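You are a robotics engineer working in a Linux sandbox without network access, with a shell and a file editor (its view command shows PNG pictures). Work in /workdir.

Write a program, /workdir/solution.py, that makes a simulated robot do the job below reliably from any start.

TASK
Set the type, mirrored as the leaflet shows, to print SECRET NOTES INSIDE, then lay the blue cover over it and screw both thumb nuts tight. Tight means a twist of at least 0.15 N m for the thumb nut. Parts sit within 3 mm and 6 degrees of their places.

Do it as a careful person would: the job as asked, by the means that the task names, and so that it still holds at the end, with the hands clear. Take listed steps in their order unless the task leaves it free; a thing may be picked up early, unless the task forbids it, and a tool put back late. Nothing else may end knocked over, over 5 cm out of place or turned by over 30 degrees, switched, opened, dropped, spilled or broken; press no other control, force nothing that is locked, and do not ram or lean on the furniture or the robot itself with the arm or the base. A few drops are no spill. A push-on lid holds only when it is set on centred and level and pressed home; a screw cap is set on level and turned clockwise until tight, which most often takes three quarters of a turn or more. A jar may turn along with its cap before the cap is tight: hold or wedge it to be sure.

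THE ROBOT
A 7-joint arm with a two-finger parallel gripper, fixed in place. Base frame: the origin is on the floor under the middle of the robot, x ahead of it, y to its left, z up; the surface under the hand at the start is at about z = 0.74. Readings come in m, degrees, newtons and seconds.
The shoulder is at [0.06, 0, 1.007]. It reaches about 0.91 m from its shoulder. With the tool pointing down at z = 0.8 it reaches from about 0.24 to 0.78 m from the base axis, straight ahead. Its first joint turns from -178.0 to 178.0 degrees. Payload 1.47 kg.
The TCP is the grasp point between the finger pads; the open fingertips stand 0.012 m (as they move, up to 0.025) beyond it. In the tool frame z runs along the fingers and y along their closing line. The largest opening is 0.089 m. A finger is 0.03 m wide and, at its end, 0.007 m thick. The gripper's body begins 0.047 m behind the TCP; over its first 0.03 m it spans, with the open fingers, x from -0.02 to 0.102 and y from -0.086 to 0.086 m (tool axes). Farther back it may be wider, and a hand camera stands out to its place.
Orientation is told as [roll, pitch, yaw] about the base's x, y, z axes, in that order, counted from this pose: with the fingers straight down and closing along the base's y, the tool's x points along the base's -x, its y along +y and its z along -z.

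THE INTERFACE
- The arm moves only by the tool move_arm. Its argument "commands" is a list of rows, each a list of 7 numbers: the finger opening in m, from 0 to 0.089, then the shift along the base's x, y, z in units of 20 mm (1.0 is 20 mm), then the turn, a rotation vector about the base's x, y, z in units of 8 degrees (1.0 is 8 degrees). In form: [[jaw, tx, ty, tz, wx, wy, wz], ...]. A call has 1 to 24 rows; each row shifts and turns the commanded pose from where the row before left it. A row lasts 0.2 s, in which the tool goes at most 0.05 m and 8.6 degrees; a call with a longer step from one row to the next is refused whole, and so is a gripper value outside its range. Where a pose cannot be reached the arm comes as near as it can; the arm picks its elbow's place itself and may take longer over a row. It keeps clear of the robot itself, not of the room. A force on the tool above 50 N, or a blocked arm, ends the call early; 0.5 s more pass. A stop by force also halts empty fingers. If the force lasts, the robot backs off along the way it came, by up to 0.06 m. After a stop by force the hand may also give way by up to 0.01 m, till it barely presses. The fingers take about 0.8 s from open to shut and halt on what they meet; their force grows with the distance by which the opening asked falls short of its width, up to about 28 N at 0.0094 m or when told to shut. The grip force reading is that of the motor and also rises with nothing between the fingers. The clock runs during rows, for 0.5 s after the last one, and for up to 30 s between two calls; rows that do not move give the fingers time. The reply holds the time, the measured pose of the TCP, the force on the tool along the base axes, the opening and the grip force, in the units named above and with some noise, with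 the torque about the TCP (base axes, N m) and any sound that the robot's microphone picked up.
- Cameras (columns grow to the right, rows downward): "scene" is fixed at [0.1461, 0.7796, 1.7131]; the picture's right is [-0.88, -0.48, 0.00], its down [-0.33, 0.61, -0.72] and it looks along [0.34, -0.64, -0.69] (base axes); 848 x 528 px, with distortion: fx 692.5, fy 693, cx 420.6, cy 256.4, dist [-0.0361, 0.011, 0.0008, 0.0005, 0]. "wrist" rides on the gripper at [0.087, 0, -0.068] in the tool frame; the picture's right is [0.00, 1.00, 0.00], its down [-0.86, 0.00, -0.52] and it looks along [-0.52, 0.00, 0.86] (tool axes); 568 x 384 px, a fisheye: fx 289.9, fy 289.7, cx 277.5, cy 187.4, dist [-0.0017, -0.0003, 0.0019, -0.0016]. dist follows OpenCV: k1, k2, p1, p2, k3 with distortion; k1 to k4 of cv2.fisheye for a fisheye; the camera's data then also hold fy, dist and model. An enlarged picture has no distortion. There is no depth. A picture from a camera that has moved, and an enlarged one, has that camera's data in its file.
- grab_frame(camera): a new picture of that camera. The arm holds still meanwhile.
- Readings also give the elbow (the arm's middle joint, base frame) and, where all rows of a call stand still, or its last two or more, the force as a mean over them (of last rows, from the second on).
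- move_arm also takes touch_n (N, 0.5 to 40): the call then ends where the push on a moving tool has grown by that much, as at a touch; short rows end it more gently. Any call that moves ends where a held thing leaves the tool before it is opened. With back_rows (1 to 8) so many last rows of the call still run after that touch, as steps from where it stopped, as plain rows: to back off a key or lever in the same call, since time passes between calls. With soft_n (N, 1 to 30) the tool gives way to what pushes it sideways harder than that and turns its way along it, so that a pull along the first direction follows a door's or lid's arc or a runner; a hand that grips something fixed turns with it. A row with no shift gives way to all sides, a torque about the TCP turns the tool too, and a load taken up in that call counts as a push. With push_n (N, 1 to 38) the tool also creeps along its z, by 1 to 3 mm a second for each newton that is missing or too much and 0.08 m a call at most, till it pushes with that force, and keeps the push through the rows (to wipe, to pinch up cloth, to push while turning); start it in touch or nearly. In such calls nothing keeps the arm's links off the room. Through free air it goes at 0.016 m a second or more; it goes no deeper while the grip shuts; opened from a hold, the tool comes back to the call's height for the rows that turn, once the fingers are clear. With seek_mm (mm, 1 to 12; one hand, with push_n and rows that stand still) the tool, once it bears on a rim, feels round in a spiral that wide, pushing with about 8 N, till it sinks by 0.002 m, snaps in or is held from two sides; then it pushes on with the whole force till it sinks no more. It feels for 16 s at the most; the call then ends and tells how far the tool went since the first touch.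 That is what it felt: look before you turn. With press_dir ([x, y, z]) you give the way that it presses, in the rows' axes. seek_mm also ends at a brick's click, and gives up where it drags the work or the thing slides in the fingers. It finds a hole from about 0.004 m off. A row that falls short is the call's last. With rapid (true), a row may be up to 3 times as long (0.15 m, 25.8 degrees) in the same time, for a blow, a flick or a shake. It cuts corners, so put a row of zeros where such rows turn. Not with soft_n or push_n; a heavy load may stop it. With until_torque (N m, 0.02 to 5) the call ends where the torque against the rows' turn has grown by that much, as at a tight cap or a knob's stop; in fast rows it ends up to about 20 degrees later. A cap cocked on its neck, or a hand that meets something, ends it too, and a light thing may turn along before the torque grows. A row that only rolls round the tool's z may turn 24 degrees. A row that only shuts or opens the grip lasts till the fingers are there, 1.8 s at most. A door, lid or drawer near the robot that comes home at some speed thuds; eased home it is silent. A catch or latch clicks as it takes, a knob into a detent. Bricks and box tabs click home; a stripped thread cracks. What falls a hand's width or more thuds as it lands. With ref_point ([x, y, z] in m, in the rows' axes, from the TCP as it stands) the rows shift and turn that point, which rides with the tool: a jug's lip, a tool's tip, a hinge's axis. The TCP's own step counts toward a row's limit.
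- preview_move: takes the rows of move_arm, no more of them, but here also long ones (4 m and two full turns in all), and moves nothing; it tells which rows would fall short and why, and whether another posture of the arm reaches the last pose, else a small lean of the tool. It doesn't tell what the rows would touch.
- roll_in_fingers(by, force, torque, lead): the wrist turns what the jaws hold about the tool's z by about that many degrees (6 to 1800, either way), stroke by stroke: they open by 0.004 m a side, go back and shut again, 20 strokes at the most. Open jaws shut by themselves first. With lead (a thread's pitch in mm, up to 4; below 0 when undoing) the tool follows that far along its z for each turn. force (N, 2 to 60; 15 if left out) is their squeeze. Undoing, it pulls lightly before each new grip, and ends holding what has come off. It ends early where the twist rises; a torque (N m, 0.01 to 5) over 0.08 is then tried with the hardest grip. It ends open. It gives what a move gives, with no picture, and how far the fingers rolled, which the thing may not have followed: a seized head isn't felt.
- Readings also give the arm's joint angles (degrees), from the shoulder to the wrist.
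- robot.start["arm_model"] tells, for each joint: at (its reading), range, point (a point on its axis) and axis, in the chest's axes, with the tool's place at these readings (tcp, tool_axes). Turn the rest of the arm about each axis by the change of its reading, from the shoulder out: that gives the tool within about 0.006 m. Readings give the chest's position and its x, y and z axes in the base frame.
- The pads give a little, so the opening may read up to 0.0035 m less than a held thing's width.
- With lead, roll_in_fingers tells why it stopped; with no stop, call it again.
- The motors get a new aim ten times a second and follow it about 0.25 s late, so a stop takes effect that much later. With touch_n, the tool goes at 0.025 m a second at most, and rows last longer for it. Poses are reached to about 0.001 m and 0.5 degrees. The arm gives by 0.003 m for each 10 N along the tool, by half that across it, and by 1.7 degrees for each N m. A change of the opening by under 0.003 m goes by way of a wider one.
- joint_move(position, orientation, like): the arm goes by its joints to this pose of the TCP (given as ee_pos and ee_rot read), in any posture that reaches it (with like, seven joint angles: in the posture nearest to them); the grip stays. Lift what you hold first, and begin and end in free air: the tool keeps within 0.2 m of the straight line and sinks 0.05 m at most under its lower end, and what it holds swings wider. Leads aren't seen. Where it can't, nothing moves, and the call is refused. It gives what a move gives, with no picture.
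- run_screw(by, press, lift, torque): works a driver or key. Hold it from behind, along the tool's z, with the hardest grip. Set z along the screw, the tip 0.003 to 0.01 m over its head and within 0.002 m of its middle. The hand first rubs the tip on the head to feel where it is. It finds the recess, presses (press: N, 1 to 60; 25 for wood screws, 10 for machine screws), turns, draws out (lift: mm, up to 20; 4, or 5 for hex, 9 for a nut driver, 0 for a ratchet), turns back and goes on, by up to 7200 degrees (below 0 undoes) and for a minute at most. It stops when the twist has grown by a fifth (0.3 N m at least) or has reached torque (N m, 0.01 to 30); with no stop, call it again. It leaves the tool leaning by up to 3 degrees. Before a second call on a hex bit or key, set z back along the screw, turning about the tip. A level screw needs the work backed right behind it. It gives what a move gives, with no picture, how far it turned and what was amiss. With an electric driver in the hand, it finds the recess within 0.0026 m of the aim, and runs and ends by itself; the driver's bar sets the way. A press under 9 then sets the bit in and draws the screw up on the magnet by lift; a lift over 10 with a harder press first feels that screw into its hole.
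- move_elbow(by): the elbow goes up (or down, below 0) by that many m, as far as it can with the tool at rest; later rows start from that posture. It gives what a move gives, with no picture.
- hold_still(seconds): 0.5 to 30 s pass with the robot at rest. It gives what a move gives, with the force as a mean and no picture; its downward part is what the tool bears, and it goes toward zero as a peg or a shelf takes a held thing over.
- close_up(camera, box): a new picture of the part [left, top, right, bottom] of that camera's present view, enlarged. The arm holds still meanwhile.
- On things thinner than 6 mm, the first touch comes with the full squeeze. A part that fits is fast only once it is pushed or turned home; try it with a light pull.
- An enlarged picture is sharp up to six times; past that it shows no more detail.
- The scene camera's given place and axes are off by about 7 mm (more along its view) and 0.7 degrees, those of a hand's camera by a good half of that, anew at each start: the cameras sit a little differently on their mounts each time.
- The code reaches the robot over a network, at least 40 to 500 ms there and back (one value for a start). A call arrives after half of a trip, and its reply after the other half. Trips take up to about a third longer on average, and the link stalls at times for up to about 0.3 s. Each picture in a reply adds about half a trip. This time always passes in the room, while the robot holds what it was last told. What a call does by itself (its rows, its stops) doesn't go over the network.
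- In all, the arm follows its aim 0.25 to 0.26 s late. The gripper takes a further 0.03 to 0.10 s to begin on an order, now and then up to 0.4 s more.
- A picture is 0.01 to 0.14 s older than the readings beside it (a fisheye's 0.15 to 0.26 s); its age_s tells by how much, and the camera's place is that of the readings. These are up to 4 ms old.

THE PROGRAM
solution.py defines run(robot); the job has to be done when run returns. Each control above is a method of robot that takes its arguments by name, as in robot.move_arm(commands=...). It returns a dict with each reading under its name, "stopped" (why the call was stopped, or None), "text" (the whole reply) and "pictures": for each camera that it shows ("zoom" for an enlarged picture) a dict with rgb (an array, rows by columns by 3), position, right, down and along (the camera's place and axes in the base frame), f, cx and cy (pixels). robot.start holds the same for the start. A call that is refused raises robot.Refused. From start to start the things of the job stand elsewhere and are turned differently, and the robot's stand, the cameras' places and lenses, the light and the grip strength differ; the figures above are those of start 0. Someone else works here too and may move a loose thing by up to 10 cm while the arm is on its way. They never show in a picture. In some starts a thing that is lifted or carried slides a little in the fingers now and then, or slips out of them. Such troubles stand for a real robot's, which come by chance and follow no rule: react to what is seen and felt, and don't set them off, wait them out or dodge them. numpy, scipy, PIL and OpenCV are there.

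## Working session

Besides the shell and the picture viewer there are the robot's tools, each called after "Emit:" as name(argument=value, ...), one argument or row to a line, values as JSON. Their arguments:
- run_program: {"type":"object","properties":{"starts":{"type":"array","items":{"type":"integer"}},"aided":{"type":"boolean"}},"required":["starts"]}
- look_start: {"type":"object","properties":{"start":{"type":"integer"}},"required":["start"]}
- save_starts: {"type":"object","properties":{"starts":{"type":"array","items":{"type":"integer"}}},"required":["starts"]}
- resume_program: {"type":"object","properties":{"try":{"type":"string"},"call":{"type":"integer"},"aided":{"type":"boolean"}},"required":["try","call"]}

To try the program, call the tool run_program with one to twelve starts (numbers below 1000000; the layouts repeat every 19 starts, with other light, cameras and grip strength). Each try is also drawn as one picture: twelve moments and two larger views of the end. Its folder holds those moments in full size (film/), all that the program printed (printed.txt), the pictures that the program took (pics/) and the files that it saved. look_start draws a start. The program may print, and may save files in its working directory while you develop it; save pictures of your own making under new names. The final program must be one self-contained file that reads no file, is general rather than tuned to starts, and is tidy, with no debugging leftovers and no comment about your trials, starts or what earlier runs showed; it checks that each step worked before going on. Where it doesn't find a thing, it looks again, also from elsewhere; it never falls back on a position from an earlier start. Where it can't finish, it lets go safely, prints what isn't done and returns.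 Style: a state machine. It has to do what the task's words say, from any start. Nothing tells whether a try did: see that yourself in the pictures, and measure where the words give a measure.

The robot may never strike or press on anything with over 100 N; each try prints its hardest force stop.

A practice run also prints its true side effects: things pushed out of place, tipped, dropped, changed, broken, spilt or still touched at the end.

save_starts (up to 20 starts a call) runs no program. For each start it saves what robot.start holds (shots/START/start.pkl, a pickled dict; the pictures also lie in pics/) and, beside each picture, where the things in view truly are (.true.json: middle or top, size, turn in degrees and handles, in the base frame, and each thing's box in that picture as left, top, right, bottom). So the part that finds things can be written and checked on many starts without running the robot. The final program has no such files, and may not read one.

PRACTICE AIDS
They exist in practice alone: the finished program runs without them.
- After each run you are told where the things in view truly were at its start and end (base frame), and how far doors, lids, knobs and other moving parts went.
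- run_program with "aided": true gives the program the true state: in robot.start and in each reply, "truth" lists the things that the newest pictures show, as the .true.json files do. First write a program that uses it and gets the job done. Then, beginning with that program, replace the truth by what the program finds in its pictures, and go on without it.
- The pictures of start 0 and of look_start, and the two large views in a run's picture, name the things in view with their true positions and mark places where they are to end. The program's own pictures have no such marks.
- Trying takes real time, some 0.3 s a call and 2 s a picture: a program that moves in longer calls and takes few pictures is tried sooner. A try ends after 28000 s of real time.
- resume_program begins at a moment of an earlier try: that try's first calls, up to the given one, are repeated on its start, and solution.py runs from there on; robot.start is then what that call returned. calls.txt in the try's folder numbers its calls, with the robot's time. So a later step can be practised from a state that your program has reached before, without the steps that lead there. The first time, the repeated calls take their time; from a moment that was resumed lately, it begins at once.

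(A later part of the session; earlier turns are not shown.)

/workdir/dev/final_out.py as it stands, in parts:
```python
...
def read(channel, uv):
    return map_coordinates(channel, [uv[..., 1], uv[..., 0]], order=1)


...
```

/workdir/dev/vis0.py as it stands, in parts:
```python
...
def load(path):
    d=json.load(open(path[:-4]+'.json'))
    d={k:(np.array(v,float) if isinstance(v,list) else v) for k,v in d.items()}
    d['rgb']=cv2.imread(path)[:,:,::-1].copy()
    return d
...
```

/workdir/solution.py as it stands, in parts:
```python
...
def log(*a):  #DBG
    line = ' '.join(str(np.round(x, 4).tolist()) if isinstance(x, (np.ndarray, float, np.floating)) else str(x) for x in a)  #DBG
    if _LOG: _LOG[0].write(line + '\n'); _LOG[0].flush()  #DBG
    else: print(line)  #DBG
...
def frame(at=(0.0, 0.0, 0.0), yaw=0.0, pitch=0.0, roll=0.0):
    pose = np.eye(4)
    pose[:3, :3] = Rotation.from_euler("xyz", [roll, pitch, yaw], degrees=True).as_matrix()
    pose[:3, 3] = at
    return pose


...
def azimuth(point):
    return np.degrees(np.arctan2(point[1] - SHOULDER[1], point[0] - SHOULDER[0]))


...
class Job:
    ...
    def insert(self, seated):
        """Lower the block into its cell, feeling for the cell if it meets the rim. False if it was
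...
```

```bash
cd /workdir && cat > dev/fold.py <<'EOF'
import re,sys,glob,numpy as np
sys.path.insert(0,'.')
import solution as S
rows=[]
for f in sorted(glob.glob('runs/03[3-9]_*/log.txt')+glob.glob('runs/04*/log.txt')):
    st=None
    for l in open(f):
        if l.startswith('STATE'): st=l.split()[1]
        m=re.match(r'\s+#(\d+) t \S+ (\[.*?\]) (\[.*?\]) e .* q (\[.*?\])',l)
        if m:
            p,r,q=map(eval,m.groups()[1:])
            pose=S.frame(p,r[2],r[1],r[0]); ax=pose[:3,2]
            fl=np.array(p)+S.WRIST_BACK*ax-S.SHOULDER
            al=fl@ax; ac=np.linalg.norm(fl-al*ax)-S.WRIST_OFFSET
            rows.append((np.hypot(al,ac),S.azimuth(np.array(p)),q,p,r,st,f.split('/')[1],m.group(1)))
d=np.array([r[0] for r in rows]); q=np.array([r[2] for r in rows]); az=np.array([r[1] for r in rows])
for lo in np.arange(0.0,0.4,0.02):
    k=(d>=lo)&(d<lo+0.02)
    if k.any(): print(round(lo,2),k.sum(),'q4',q[k,3].min(),q[k,3].max(),'q2',q[k,1].min(),q[k,1].max(),'q3',q[k,2].min(),q[k,2].max(),'q5',q[k,4].min(),q[k,4].max(),'q1-az',(q[k,0]-az[k]).min().round(),(q[k,0]-az[k]).max().round(), {r[5] for r,kk in zip(rows,k) if kk} if lo<0.24 else '')
print()
for r in rows:
    if abs(r[2][0]-r[1])>55 or r[0]<0.17: print(round(r[0],3),round(r[1]),*r[2:])
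EOF
python3 dev/fold.py | cut -c1-260 | head -120; cat start0/*.json 2>/dev/null | head -5; python3 - <<'EOF'
import pickle,glob
f=sorted(glob.glob('/workdir/shots/*/start.pkl'))[0]
s=pickle.load(open(f,'rb'))
for j in s['arm_model']['joints'] if isinstance(s['arm_model'],dict) and 'joints' in s['arm_model'] else [s['arm_model']]: print(j)
EOF
```

```text
0.1 5 q4 181 181 q2 -98 -62 q3 -57 -45 q5 -81 -64 q1-az 26.0 57.0 {'examine', 'park'}
0.14 5 q4 173 178 q2 -61 -39 q3 -55 17 q5 -68 52 q1-az -20.0 35.0 {'examine', 'look_around'}
0.16 55 q4 167 173 q2 -51 -18 q3 -38 28 q5 -66 64 q1-az -27.0 29.0 {'examine', 'look_around', 'take', 'park'}
0.18 72 q4 164 171 q2 -68 -26 q3 -65 33 q5 -71 63 q1-az -26.0 49.0 {'examine', 'look_around', 'fetch', 'park', 'check_type'}
0.2 147 q4 159 168 q2 -64 45 q3 -114 52 q5 -67 66 q1-az -44.0 129.0 {'examine', 'regain_nut', 'look_around', 'fetch', 'finish', 'survey', 'check_type', 'take'}
0.22 129 q4 157 164 q2 -64 21 q3 -147 45 q5 -60 57 q1-az -42.0 152.0 {'examine', 'check_cover', 'look_around', 'fetch', 'finish', 'survey', 'park', 'check_type', 'take'}
0.24 158 q4 153 160 q2 -54 -2 q3 -57 46 q5 -58 44 q1-az -45.0 50.0 
0.26 262 q4 148 156 q2 -48 50 q3 -104 94 q5 -62 66 q1-az -90.0 102.0 
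0.28 221 q4 142 153 q2 -37 31 q3 -126 102 q5 -45 62 q1-az -107.0 130.0 
0.3 206 q4 136 148 q2 -52 41 q3 -95 46 q5 -66 90 q1-az -45.0 95.0 
0.32 408 q4 138 144 q2 -52 40 q3 -144 69 q5 -65 50 q1-az -69.0 143.0 
0.34 760 q4 131 140 q2 -20 27 q3 -74 59 q5 -58 61 q1-az -61.0 73.0 
0.36 666 q4 126 136 q2 -63 37 q3 -148 56 q5 -72 58 q1-az -55.0 148.0 
0.38 1949 q4 124 132 q2 -53 38 q3 -149 66 q5 -64 50 q1-az -87.0 149.0 

0.479 -5 [84, -38, -64, 106, -34, 92, -156] [0.4876, -0.0347, 1.0835] [0.0, 0.0, 0.0] None 033_start4 0
0.433 34 [94, 4, -57, 119, -15, 42, 47] [0.5081, 0.305, 0.9745] [0.0, 21.9, -179.8] survey 033_start4 42
0.421 34 [95, 0, -56, 122, -20, 42, 51] [0.4975, 0.2989, 0.974] [0.0, 22.0, -179.8] survey 033_start4 44
0.398 -6 [-93, -50, 66, 124, 45, 84, 136] [0.4606, -0.0447, 0.9866] [0.0, 0.0, 0.0] None 034_start12 0
0.592 -10 [141, -58, -128, 69, -44, 72, -79] [0.7147, -0.1104, 0.8334] [0.2, 0.0, -90.1] fetch 034_start12 520
0.587 -10 [140, -63, -130, 71, -48, 66, -78] [0.7138, -0.1148, 0.7721] [0.2, 0.0, -90.2] take 034_start12 522
0.586 -10 [140, -63, -130, 71, -48, 66, -77] [0.7129, -0.1144, 0.7712] [0.2, 0.0, -90.2] take 034_start12 523
0.59 -10 [141, -64, -130, 70, -48, 67, -78] [0.7135, -0.1148, 0.7698] [-0.5, 0.1, -90.2] take 034_start12 524
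0.587 -10 [140, -64, -130, 71, -48, 66, -78] [0.7134, -0.1147, 0.7699] [0.2, 0.0, -90.2] take 034_start12 525
0.587 -10 [140, -64, -130, 71, -48, 66, -77] [0.7136, -0.1145, 0.7698] [0.2, 0.0, -90.2] take 034_start12 526
0.487 0 [116, 0, -116, 106, 0, 74, 0] [0.5395, -0.0004, 1.0316] [-0.1, -0.2, 179.8] carry_cover 034_start12 527
0.487 0 [116, 0, -116, 106, 0, 74, 0] [0.5397, -0.0002, 1.0315] [-0.1, -0.1, 179.9] carry_cover 034_start12 528
0.487 0 [116, 0, -116, 106, 0, 74, 0] [0.5397, -0.0002, 1.0315] [-0.1, -0.1, 179.9] carry_cover 034_start12 529
0.456 -13 [114, -33, -120, 112, -35, 55, -79] [0.5708, -0.1145, 0.8481] [0.0, -0.1, -90.0] carry_cover 034_start12 530
0.45 -13 [117, -36, -124, 113, -38, 52, -77] [0.5703, -0.1137, 0.8181] [0.0, -0.1, -90.0] carry_cover 034_start12 531
0.448 -13 [117, -37, -125, 114, -40, 50, -76] [0.5692, -0.1151, 0.8023] [0.0, -0.1, -90.0] lay_cover 034_start12 533
0.449 -13 [118, -38, -126, 113, -41, 50, -76] [0.5703, -0.1158, 0.7988] [0.0, -0.1, -90.1] lay_cover 034_start12 535
0.449 -13 [118, -38, -126, 113, -41, 50, -76] [0.5702, -0.1157, 0.7988] [0.0, -0.1, -90.1] lay_cover 034_start12 536
0.449 -13 [118, -38, -126, 113, -41, 50, -75] [0.5709, -0.1149, 0.7982] [0.0, -0.1, -90.1] lay_cover 034_start12 537
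0.448 -13 [118, -38, -126, 114, -41, 50, -75] [0.5704, -0.1143, 0.7985] [0.0, -0.3, -89.7] lay_cover 034_start12 538
0.448 -13 [118, -38, -126, 114, -41, 50, -75] [0.5704, -0.1144, 0.7985] [0.0, -0.3, -89.7] lay_cover 034_start12 539
0.448 -13 [118, -38, -126, 114, -41, 50, -75] [0.5696, -0.1151, 0.7979] [0.0, -0.4, -90.2] lay_cover 034_start12 540
0.447 -13 [119, -40, -127, 114, -43, 48, -74] [0.5702, -0.115, 0.7798] [0.0, -0.4, -90.2] lay_cover 034_start12 541
0.447 -13 [119, -40, -128, 114, -43, 48, -74] [0.5703, -0.1151, 0.7799] [0.0, -0.4, -90.2] lay_cover 034_start12 542
0.454 -13 [114, -35, -120, 112, -38, 55, -77] [0.5715, -0.1143, 0.8368] [0.0, -0.4, -90.2] lay_cover 034_start12 543
0.486 0 [112, -1, -112, 106, 0, 73, 0] [0.5411, 0.0015, 1.0302] [-0.2, 0.1, -180.0] check_cover 034_start12 544
0.486 0 [112, 0, -112, 106, 0, 74, 0] [0.5397, 0.0001, 1.0316] [-0.2, 0.1, -179.8] check_cover 034_start12 545
0.486 0 [112, 0, -112, 106, 0, 74, 0] [0.5397, 0.0001, 1.0315] [-0.2, 0.1, -179.8] check_cover 034_start12 546
0.284 -3 [127, 20, -126, 149, 42, 22, -34] [0.5012, -0.0219, 0.9037] [-0.2, 24.8, 179.8] check_cover 034_start12 547
0.486 0 [108, -1, -108, 106, -1, 74, 1] [0.5408, -0.0001, 1.0299] [0.1, 0.0, 179.9] fetch 034_start12 549
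0.486 0 [93, 1, -93, 106, 1, 73, 0] [0.5404, 0.0, 1.0312] [0.0, 0.3, 179.9] fetch 034_start12 550
0.486 0 [93, 1, -93, 106, 1, 73, 0] [0.5404, 0.0, 1.0312] [0.0, 0.3, 179.9] fetch 034_start12 551
0.557 -25 [122, -49, -133, 83, -38, 65, 6] [0.6279, -0.2692, 0.8343] [0.1, 0.1, 169.7] fetch 034_start12 552
0.554 -25 [123, -55, -135, 84, -43, 59, 8] [0.6298, -0.2697, 0.7691] [0.1, 0.0, 169.7] take 034_start12 554
0.555 -25 [123, -55, -135, 83, -43, 59, 8] [0.6298, -0.2711, 0.768] [0.1, 0.0, 169.7] take 034_start12 555
0.554 -25 [123, -55, -135, 84, -43, 59, 8] [0.629, -0.2703, 0.7679] [0.1, 0.0, 169.7] take 034_start12 556
0.554 -25 [123, -55, -135, 84, -43, 59, 8] [0.629, -0.2704, 0.7679] [0.1, 0.0, 169.7] take 034_start12 557
0.555 -25 [123, -55, -135, 83, -43, 59, 8] [0.6299, -0.2713, 0.7684] [0.1, 0.1, 169.7] take 034_start12 558
0.484 0 [96, 2, -96, 107, 2, 73, -2] [0.5384, 0.002, 1.0298] [0.1, 0.1, 179.8] start_nut 034_start12 559
0.323 -24 [-93, 4, 69, 143, 27, 15, -50] [0.501, -0.1947, 0.8632] [0.1, 24.7, -179.9] park 034_start12 598
0.454 -13 [-70, 40, 66, 112, -44, 58, -126] [0.5711, -0.118, 0.8382] [-0.1, -0.3, -38.1] start_nut 034_start12 607
0.465 -14 [-71, 24, 64, 111, -25, 60, -138] [0.5624, -0.1259, 0.9099] [0.2, -0.2, -38.6] look_around 034_start12 648
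0.42 23 [80, 10, -56, 123, -9, 27, 33] [0.5861, 0.2233, 0.9545] [0.0, 28.0, -179.9] survey 034_start12 821
0.365 -3 [71, -14, -74, 134, -27, 24, 16] [0.5828, -0.0267, 0.9549] [0.0, 28.0, -179.9] survey 034_start12 823
0.445 -28 [79, -34, -103, 115, -32, 34, -10] [0.5835, -0.2783, 0.9541] [0.0, 28.0, -179.9] survey 034_start12 825
0.486 0 [91, -9, -86, 106, -10, 74, 8] [0.5386, -0.0002, 1.0324] [0.0, 0.1, -180.0] survey 034_start12 827
0.356 -3 [70, -4, -74, 137, -5, 16, -1] [0.5836, -0.0301, 0.9261] [0.2, 28.0, -179.9] survey 034_start12 939
0.435 -28 [91, -24, -119, 119, -12, 26, -25] [0.5826, -0.2771, 0.9243] [0.1, 28.0, -179.9] survey 034_start12 941
0.487 0 [85, 11, -91, 106, 12, 75, -9] [0.5412, 0.0001, 1.0322] [-0.2, 0.2, 179.8] survey 034_start12 943
0.432 34 [96, 4, -59, 120, -15, 42, 48] [0.5075, 0.3049, 0.9746] [0.0, 22.0, -179.8] survey 034_start16 42
0.421 34 [97, 0, -59, 122, -20, 42, 51] [0.4975, 0.2984, 0.9751] [0.0, 22.0, -179.8] survey 034_start16 44
0.484 0 [57, 0, -57, 107, 0, 73, 0] [0.539, 0.0006, 1.0278] [-0.3, -0.1, -180.0] park 034_start16 153
0.486 0 [56, 0, -57, 106, 1, 74, -1] [0.5401, 0.0002, 1.0299] [-0.3, 0.0, -180.0] park 034_start16 154
0.486 0 [56, 0, -57, 106, 1, 74, -1] [0.5401, 0.0002, 1.0299] [-0.3, 0.0, -180.0] park 034_start16 155
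0.326 -25 [67, 40, -95, 140, 50, 56, 49] [0.4148, -0.1678, 0.8421] [-0.2, -0.1, 69.1] fetch 034_start16 189
0.316 -25 [57, 40, -80, 140, 59, 48, 44] [0.4159, -0.1649, 0.7808] [-0.2, -0.1, 69.1] take 034_start16 191
0.316 -25 [57, 41, -79, 140, 59, 48, 45] [0.416, -0.1645, 0.7785] [-0.1, 0.4, 69.2] take 034_start16 192
0.319 -25 [56, 40, -79, 140, 59, 49, 44] [0.4164, -0.1653, 0.7779] [0.3, -0.3, 69.2] take 034_start16 193
0.315 -25 [57, 40, -79, 141, 59, 48, 44] [0.4149, -0.1653, 0.7782] [-0.2, -0.1, 69.2] take 034_start16 194
0.315 -25 [57, 40, -79, 141, 59, 48, 44] [0.4149, -0.1653, 0.7781] [-0.2, -0.1, 69.2] take 034_start16 195
0.375 25 [-30, 10, 56, 133, -12, 43, -9] [0.4596, 0.187, 0.843] [0.2, -0.1, -136.7] fetch 034_start16 308
0.288 25 [-37, -22, 64, 150, 28, 44, 91] [0.3793, 0.15, 0.8414] [-0.2, 0.3, 92.5] fetch 034_start16 500
0.284 28 [-37, -26, 67, 150, 33, 46, 106] [0.3667, 0.1663, 0.8417] [-0.3, 0.2, 77.7] fetch 034_start16 501
0.273 28 [-60, -13, 93, 153, 26, 29, 112] [0.367, 0.1658, 0.7795] [-0.3, 0.2, 77.8] take 034_start16 503
0.274 28 [-62, -12, 94, 153, 27, 29, 112] [0.3667, 0.1655, 0.7785] [0.2, 0.0, 77.2] take 034_start16 504
0.273 28 [-62, -12, 94, 153, 27, 29, 112] [0.3667, 0.1655, 0.7785] [0.1, 0.0, 77.2] take 034_start16 505
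0.595 -14 [133, -63, -120, 67, -53, 76, -81] [0.7055, -0.1658, 0.8342] [0.1, -0.1, -90.3] fetch 034_start16 551
0.59 -14 [134, -68, -122, 69, -56, 71, -80] [0.706, -0.165, 0.7725] [0.1, -0.1, -90.3] take 034_start16 553
0.591 -14 [134, -68, -122, 68, -56, 71, -80] [0.7062, -0.1665, 0.7704] [0.1, -0.1, -90.3] take 034_start16 554
0.59 -14 [133, -68, -122, 69, -56, 70, -80] [0.7054, -0.1658, 0.7697] [0.1, -0.1, -90.3] take 034_start16 555
0.59 -14 [133, -68, -122, 69, -56, 70, -80] [0.7055, -0.1657, 0.7696] [0.1, -0.1, -90.3] take 034_start16 556
0.59 -14 [134, -68, -122, 69, -56, 71, -80] [0.706, -0.1651, 0.7697] [0.1, -0.1, -90.3] take 034_start16 557
0.486 0 [92, -7, -88, 106, -8, 74, 6] [0.538, -0.0013, 1.0312] [0.1, -0.2, 180.0] carry_cover 034_start16 558
0.381 7 [63, -7, -56, 132, -4, 49, -40] [0.4958, 0.0562, 0.9123] [-0.2, 4.2, -131.0] look_around 034_start16 875
0.291 9 [76, -6, -70, 148, -40, 12, 42] [0.5129, 0.0755, 0.8611] [-0.1, 25.0, 179.9] examine 034_start16 888
0.389 8 [108, -39, -94, 127, -46, 60, -29] [0.5066, 0.0597, 0.8612] [-0.2, 0.0, -110.2] fetch 034_start16 892
0.378 8 [116, -42, -106, 128, -53, 53, -25] [0.5073, 0.0593, 0.7995] [-0.2, 0.0, -110.2] take 034_start16 893
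0.377 8 [116, -42, -106, 128, -54, 53, -25] [0.5063, 0.0603, 0.7973] [-0.2, 0.0, -110.2] take 034_start16 894
0.376 8 [116, -42, -106, 129, -54, 52, -24] [0.507, 0.0596, 0.7966] [0.3, -0.1, -110.2] take 034_start16 895
0.376 8 [116, -42, -106, 129, -54, 52, -24] [0.507, 0.0596, 0.7967] [0.3, -0.1, -110.2] take 034_start16 896
0.402 5 [105, -35, -91, 124, -41, 61, -17] [0.5168, 0.0432, 0.8899] [0.4, 0.4, -128.0] park 034_start16 897
0.401 6 [112, -11, -105, 127, -14, 51, -36] [0.5151, 0.0442, 0.888] [0.2, 0.3, -127.8] park 034_start16 898
0.401 10 [128, -24, -108, 124, -46, 58, -62] [0.5258, 0.0797, 0.8654] [0.2, -15.0, -70.6] fetch 034_start16 920
0.39 10 [136, -31, -118, 125, -56, 53, -54] [0.5243, 0.0807, 0.8015] [0.2, -15.0, -70.7] take 034_start16 921
0.389 10 [136, -31, -118, 126, -56, 53, -54] [0.524, 0.079, 0.8] [0.2, -14.9, -70.7] take 034_start16 922
0.39 10 [137, -31, -118, 125, -56, 54, -54] [0.5235, 0.08, 0.7989] [-0.3, -15.2, -70.6] take 034_start16 923
0.388 10 [136, -31, -118, 126, -56, 53, -54] [0.5235, 0.0781, 0.8002] [0.2, -15.0, -70.7] take 034_start16 924
0.388 10 [136, -31, -118, 126, -56, 53, -54] [0.5237, 0.0784, 0.8002] [0.2, -15.0, -70.7] take 034_start16 925
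0.439 7 [126, -20, -110, 117, -31, 65, -43] [0.5308, 0.0548, 0.903] [0.4, -10.0, -105.6] park 034_start16 926
0.438 7 [131, -17, -116, 117, -27, 63, -46] [0.5293, 0.055, 0.9014] [0.2, -10.1, -105.4] park 034_start16 927
0.402 10 [131, -22, -111, 124, -44, 56, -67] [0.5303, 0.0839, 0.8639] [0.1, -14.9, -66.8] fetch 034_start16 949
0.393 10 [138, -31, -120, 125, -56, 52, -58] [0.5305, 0.0848, 0.7999] [0.1, -14.9, -66.8] take 034_start16 950
0.392 10 [138, -31, -120, 125, -56, 52, -58] [0.53, 0.0849, 0.7994] [0.1, -14.9, -66.8] take 034_start16 951
0.391 10 [138, -31, -120, 125, -56, 52, -58] [0.5292, 0.0848, 0.7985] [0.1, -14.9, -66.3] take 034_start16 952
0.392 10 [138, -31, -120, 125, -56, 52, -58] [0.5301, 0.0842, 0.7985] [0.1, -14.9, -66.8] take 034_start16 953
0.392 10 [138, -31, -120, 125, -56, 52, -58] [0.5299, 0.0841, 0.7985] [0.1, -14.9, -66.7] take 034_start16 954
0.446 6 [128, -18, -114, 115, -27, 65, -43] [0.5349, 0.0514, 0.9118] [0.2, -9.1, -109.1] park 034_start16 955
0.446 6 [136, -14, -122, 116, -22, 64, -47] [0.5343, 0.0518, 0.9112] [0.1, -9.1, -109.0] park 034_start16 956
0.404 10 [131, -23, -111, 123, -46, 55, -71] [0.5371, 0.0867, 0.8659] [-0.1, -15.1, -61.7] fetch 034_start16 978
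0.395 10 [139, -31, -121, 124, -57, 51, -63] [0.537, 0.0866, 0.8016] [-0.1, -15.1, -61.7] take 034_start16 979
0.395 10 [139, -31, -121, 124, -57, 51, -63] [0.5376, 0.0874, 0.8002] [-0.1, -15.0, -61.7] take 034_start16 980
0.395 10 [139, -31, -121, 124, -57, 51, -63] [0.5374, 0.0874, 0.8004] [-0.1, -15.1, -61.7] take 034_start16 981
0.401 10 [134, -26, -114, 124, -50, 54, -65] [0.5367, 0.0858, 0.8415] [0.4, -14.6, -65.5] park 034_start16 982
0.401 10 [149, -17, -132, 125, -38, 47, -72] [0.5361, 0.0864, 0.8409] [0.3, -14.5, -65.4] park 034_start16 983
0.365 3 [63, 9, -60, 135, 12, 41, -13] [0.4938, 0.0263, 0.8398] [-0.1, 0.5, -172.0] park 034_start16 1011
{'at': [-49.97, 2.31, -0.14, 103.04, 0.0, 74.65, 129.89], 'range': [[-175.0, 175.0], [-116.0, 118.0], [-175.0, 175.0], [-3.0, 181.0], [-175.0, 175.0], [-95.0, 178.0], [-175.0, 175.0]], 'point': [[0.06, 0.0, 0.0], [0.06, 0.0, 0.0], [0.0676, -0.0091, 0.2928], [0.1013, -0.0493, 0.2906], [0.3262, -0.3184, 0.2747], [0.3262, -0.3184, 0.2747], [0.375, -0.3768, 0.1777]], 'axis': [[0.0, 0.0, 1.0], [0.7657, 0.6432, 0.0], [0.026, -0.0309, 0.9992], [0.7672, 0.6414, -0.0001], [0.6185, -0.7399, -0.2648], [0.7672, 0.6414, 0.0], [0.0, -0.0001, -1.0]], 'slides': [False, False, False, False, False, False, False], 'tcp': [0.375, -0.3768, 0.0279], 'tool_axes': [[-1.0, 0.0, 0.0], [0.0, 1.0, -0.0001], [0.0, -0.0001, -1.0]]}Traceback (most recent call last):
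  File "/workdir/dev/fold.py", line 22, in <module>
    if abs(r[2][0]-r[1])>55 or r[0]<0.17: print(round(r[0],3),round(r[1]),*r[2:])
                                          ~~~~~^^^^^^^^^^^^^^^^^^^^^^^^^^^^^^^^^^
BrokenPipeError: [Errno 32] Broken pipe
```

```bash
cd /workdir && sed -n 99,102p runs/036_start45/log.txt | cut -c1-500; sed -n 113,115p runs/036_start45/log.txt | cut -c1-400;  sed -n 127,131p runs/036_start45/log.txt | cut -c1-400; for s in 38 39 40 41; do python3 - <<EOF
import re,collections
t=open('runs/036_start$s/log.txt').read()
i=t.index('STATE choose')
seen=[]
for l in t[:i].split('\n'):
    if l.startswith('seen'):
        for k,x,y,a,s in eval(l[5:].replace('np.float64','')):
            if all((x-a_)**2+(y-b_)**2>0.012**2 for _,a_,b_ in seen): seen.append((k,x,y))
print(''.join(sorted(k[0] for k,_,_ in seen)),len(seen))
EOF
done; ls shots | head -30; python3 - <<'EOF'
import json,glob
for f in sorted(glob.glob('/workdir/shots/0/pics/*.true.json'))[:1]:
    d=json.load(open(f)); 
    d=d if isinstance(d,list) else d.get('things',d)
    for t in d: print(str(t)[:150])
EOF
```

```text
   #73 picture off [-0.1, -0.1, -0.3] opening 0.089
seen []
missing {'nut': 1}
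blobs [[0.3783, 0.1854, 0.7555], [0.5839, 0.6429, 0.7555]]
seen [('nut', 0.3614, 0.1839, np.float64(-0.0), 0.806)]
seen [('nut', 0.3624, 0.1842, np.float64(-0.0), 0.694)]
seen [('nut', 0.3629, 0.1817, np.float64(-0.0), 0.819)]
seen []
seen []
seen []
stray fits [('b', 0.994, 100), ('b', 0.994, 93), ('b', 0.993, 82), ('b', 0.993, 135), ('b', 0.995, 83), ('b', 0.993, 49), ('b', 0.992, 94), ('b', 0.994, 77), ('n', 0.994, 122), ('n', 0.994, 43)]
stray stray block [0.59, 0.6457, 0.7474] [-0.32, 0.94, 0.11] [-0.01, -0.13, 0.99] 0.9946
CDEEEEIINNORSSSTTnn 19
CDEEEEIINNORSSSTTnn 19
CDEEEEIINNORSSSTTnn 19
CDEEEEIINNORSSSTTnn 19
0
1
10
11
12
13
14
15
16
17
18
2
3
4
5
6
7
8
9
{'name': 'type block', 'centre': [0.598, -0.277, 0.756], 'size': [0.019, 0.023, 0.032], 'yaw': 78.0, 'tilt': 0, 'foot_top_z': [0.74, 0.771], 'box': [4
{'name': 'type block', 'centre': [0.784, -0.298, 0.756], 'size': [0.019, 0.023, 0.032], 'yaw': -27.0, 'tilt': 0, 'foot_top_z': [0.74, 0.771], 'box': [
{'name': 'type block', 'centre': [0.314, 0.116, 0.756], 'size': [0.019, 0.023, 0.032], 'yaw': 59.0, 'tilt': 0, 'foot_top_z': [0.74, 0.771], 'box': [51
{'name': 'type block', 'centre': [0.737, -0.199, 0.756], 'size': [0.019, 0.023, 0.032], 'yaw': 88.0, 'tilt': 0, 'foot_top_z': [0.74, 0.771], 'box': [3
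{'name': 'type block', 'centre': [0.561, -0.201, 0.756], 'size': [0.019, 0.023, 0.032], 'yaw': -162.0, 'tilt': 0, 'foot_top_z': [0.74, 0.771], 'box': 
{'name': 'type block', 'centre': [0.53, 0.168, 0.756], 'size': [0.019, 0.023, 0.032], 'yaw': -27.0, 'tilt': 0, 'foot_top_z': [0.74, 0.771], 'box': [38
{'name': 'type block', 'centre': [0.59, -0.415, 0.756], 'size': [0.019, 0.023, 0.032], 'yaw': 105.0, 'tilt': 0, 'foot_top_z': [0.74, 0.771], 'box': [4
{'name': 'type block', 'centre': [0.634, -0.183, 0.756], 'size': [0.019, 0.023, 0.032], 'yaw': 121.0, 'tilt': 0, 'foot_top_z': [0.74, 0.771], 'box': [
{'name': 'type block', 'centre': [0.651, 0.155, 0.756], 'size': [0.019, 0.023, 0.032], 'yaw': -9.0, 'tilt': 0, 'foot_top_z': [0.74, 0.771], 'box': [33
{'name': 'type block', 'centre': [0.681, 0.26, 0.756], 'size': [0.019, 0.023, 0.032], 'yaw': -79.0, 'tilt': 0, 'foot_top_z': [0.74, 0.771], 'box': [28
{'name': 'type block', 'centre': [0.517, -0.286, 0.756], 'size': [0.019, 0.023, 0.032], 'yaw': -123.0, 'tilt': 0, 'foot_top_z': [0.74, 0.771], 'box': 
{'name': 'type block', 'centre': [0.596, 0.161, 0.756], 'size': [0.019, 0.023, 0.032], 'yaw': 16.0, 'tilt': 0, 'foot_top_z': [0.74, 0.771], 'box': [35
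{'name': 'type block', 'centre': [0.631, -0.325, 0.756], 'size': [0.019, 0.023, 0.032], 'yaw': 61.0, 'tilt': 0, 'foot_top_z': [0.74, 0.771], 'box': [4
{'name': 'type block', 'centre': [0.596, 0.338, 0.756], 'size': [0.019, 0.023, 0.032], 'yaw': -25.0, 'tilt': 0, 'foot_top_z': [0.74, 0.771], 'box': [2
{'name': 'type block', 'centre': [0.418, -0.056, 0.756], 'size': [0.019, 0.023, 0.032], 'yaw': -143.0, 'tilt': 0, 'foot_top_z': [0.74, 0.771], 'box': 
{'name': 'type block', 'centre': [0.479, 0.176, 0.756], 'size': [0.019, 0.023, 0.032], 'yaw': -101.0, 'tilt': 0, 'foot_top_z': [0.74, 0.771], 'box': [
```

```bash
cd /workdir && sed -n 151,181p runs/036_start45/log.txt | grep -v "   #" | cut -c1-300; grep -h "^stray stray" runs/03[3-6]_*/log.txt | awk '{print $NF, $2, $3, $4,$5,$6}' | sort -n | head -50; cat dev/ed.py; cat dev/build.sh
```

```text
plate [570.3033, 80.3189] -90.3693 share 1.0
seen [('T', 0.6278, 0.3165, np.float64(-161.8), 0.905), ('T', 0.6304, 0.3895, np.float64(-13.4), 0.944), ('I', 0.5231, 0.4739, np.float64(157.3), 0.982), ('I', 0.5769, 0.4753, np.float64(58.5), 0.973)]
seen [('S', 0.7365, -0.2033, np.float64(-78.5), 0.91), ('N', 0.5025, -0.1631, np.float64(174.4), 0.95), ('O', 0.7858, -0.1595, np.float64(22.3), 0.956), ('E', 0.7544, -0.1003, np.float64(-14.7), 0.93), ('E', 0.4064, 0.03, np.float64(25.7), 0.969), ('S', 0.4502, 0.0844, np.float64(-19.5), 0.964), ('N
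blobs [[0.6619, 0.5864, 0.7555], [0.5799, 0.6604, 0.7555]]
STATE choose 394 ('stray block', [0.59, 0.6457, 0.7474], -71)
STATE examine 394 ('stray block', [0.59, 0.6457, 0.7474], -71)
seen []
seen []
seen []
stray fits [('b', 0.248, 24), ('b', 0.215, 24), ('b', 0.246, 24), ('b', 0.237, 20), ('b', 0.252, 25), ('b', 0.215, 24), ('b', 0.218, 21), ('b', 0.217, 25), ('n', 0.259, 107), ('n', 0.206, 96)]
STATE choose 423 ('stray block', [0.59, 0.6457, 0.7474], -71)
STATE examine 423 ('stray block', [0.59, 0.6457, 0.7474], -71)
seen []
seen []
seen []
stray fits [('b', 0.703, 98), ('b', 0.688, 132), ('b', 0.688, 135), ('b', 0.701, 99), ('b', 0.71, 105), ('b', 0.702, 97), ('b', 0.709, 135), ('b', 0.689, 137), ('n', 0.631, 171), ('n', 0.632, 129)]
STATE choose 448 ('stray block', [0.59, 0.6457, 0.7474], -71)
0.9104 stray nut [0.6521, 0.3123, 0.7807]
0.9136 stray nut [0.6688, 0.3074, 0.7811]
0.9148 stray nut [0.5433, 0.0817, 0.7785]
0.9163 stray nut [0.658, 0.3169, 0.7807]
0.9168 stray nut [0.6467, 0.3194, 0.7803]
0.9168 stray nut [0.658, 0.317, 0.7807]
0.9179 stray nut [0.5424, 0.078, 0.7704]
0.9183 stray nut [0.6581, 0.3166, 0.7808]
0.9193 stray nut [0.6394, 0.3236, 0.7808]
0.9194 stray nut [0.5195, 0.1732, 0.7707]
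0.9225 stray nut [0.5208, 0.175, 0.7704]
0.9229 stray nut [0.5276, 0.1423, 0.7702]
0.9231 stray nut [0.6277, 0.2568, 0.7764]
0.9242 stray nut [0.5641, 0.0525, 0.7806]
0.9254 stray nut [0.5004, 0.0428, 0.7798]
0.9261 stray nut [0.5409, 0.1271, 0.7687]
0.9266 stray nut [0.5672, 0.0698, 0.7797]
0.9267 stray nut [0.5672, 0.1737, 0.7711]
0.9275 stray nut [0.5385, 0.0515, 0.7807]
0.9275 stray nut [0.665, 0.31, 0.7811]
0.9284 stray nut [0.5613, 0.0802, 0.7811]
0.9295 stray nut [0.568, -0.1211, 0.7706]
0.93 stray nut [0.5221, -0.0209, 0.7704]
0.93 stray nut [0.5269, 0.0693, 0.7699]
0.93 stray nut [0.5654, 0.0256, 0.78]
0.931 stray nut [0.5106, 0.0691, 0.7689]
0.9315 stray nut [0.5358, 0.0485, 0.7709]
0.9322 stray nut [0.5314, 0.0812, 0.7795]
0.9322 stray nut [0.564, 0.0502, 0.7707]
0.9323 stray nut [0.5211, -0.0208, 0.7697]
0.9325 stray nut [0.5183, 0.0214, 0.7709]
0.9325 stray nut [0.5693, -0.1664, 0.7716]
0.9333 stray nut [0.5591, 0.0565, 0.7698]
0.9355 stray nut [0.5723, -0.1205, 0.7711]
0.9364 stray nut [0.5141, 0.0231, 0.7705]
0.9378 stray nut [0.5594, 0.0566, 0.7803]
0.9378 stray nut [0.5618, -0.0215, 0.7814]
0.9388 stray nut [0.512, -0.1708, 0.7817]
0.939 stray nut [0.5149, -0.1738, 0.7816]
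0.9506 stray nut [0.5472, -0.1277, 0.7615]
0.9559 stray nut [0.4558, 0.0407, 0.7657]
0.9804 stray block [0.5511, -0.0842, 0.7564]
0.9827 stray nut [0.4772, 0.1646, 0.7665]
0.9835 stray nut [0.4363, 0.2456, 0.7787]
0.9946 stray block [0.59, 0.6457, 0.7474]
import re
def sub(p,a,b):
    s=open(p).read(); assert s.count(a)==1,(p,a,s.count(a)); open(p,'w').write(s.replace(a,b))
def method(p,name,new):
    s=open(p).read(); m=re.search(r'^    def '+name+r'\(.*?(?=^    def |^    # -- |^\S|\Z)',s,re.S|re.M); assert m,name
    tail=re.search(r'\n*$',m.group(0)).group(0)
    open(p,'w').write(s[:m.start()]+(new.strip('\n')+tail if new else '')+s[m.end():])
def func(p,name,new):
    s=open(p).read(); m=re.search(r'^def '+name+r'\(.*?(?=^\S|\Z)',s,re.S|re.M); assert m,name
    open(p,'w').write(s[:m.start()]+(new.strip('\n')+'\n\n\n' if new else '')+s[m.end():])
A,B,C,D,E,F=['/workdir/src/'+x+'.py' for x in 'a_base b_vision c_arm d_world e_job f_rest'.split()]
#!/bin/bash
cd /workdir; cat src/[a-z]_*.py $1 > solution.py; python3 -m py_compile solution.py && echo built
```

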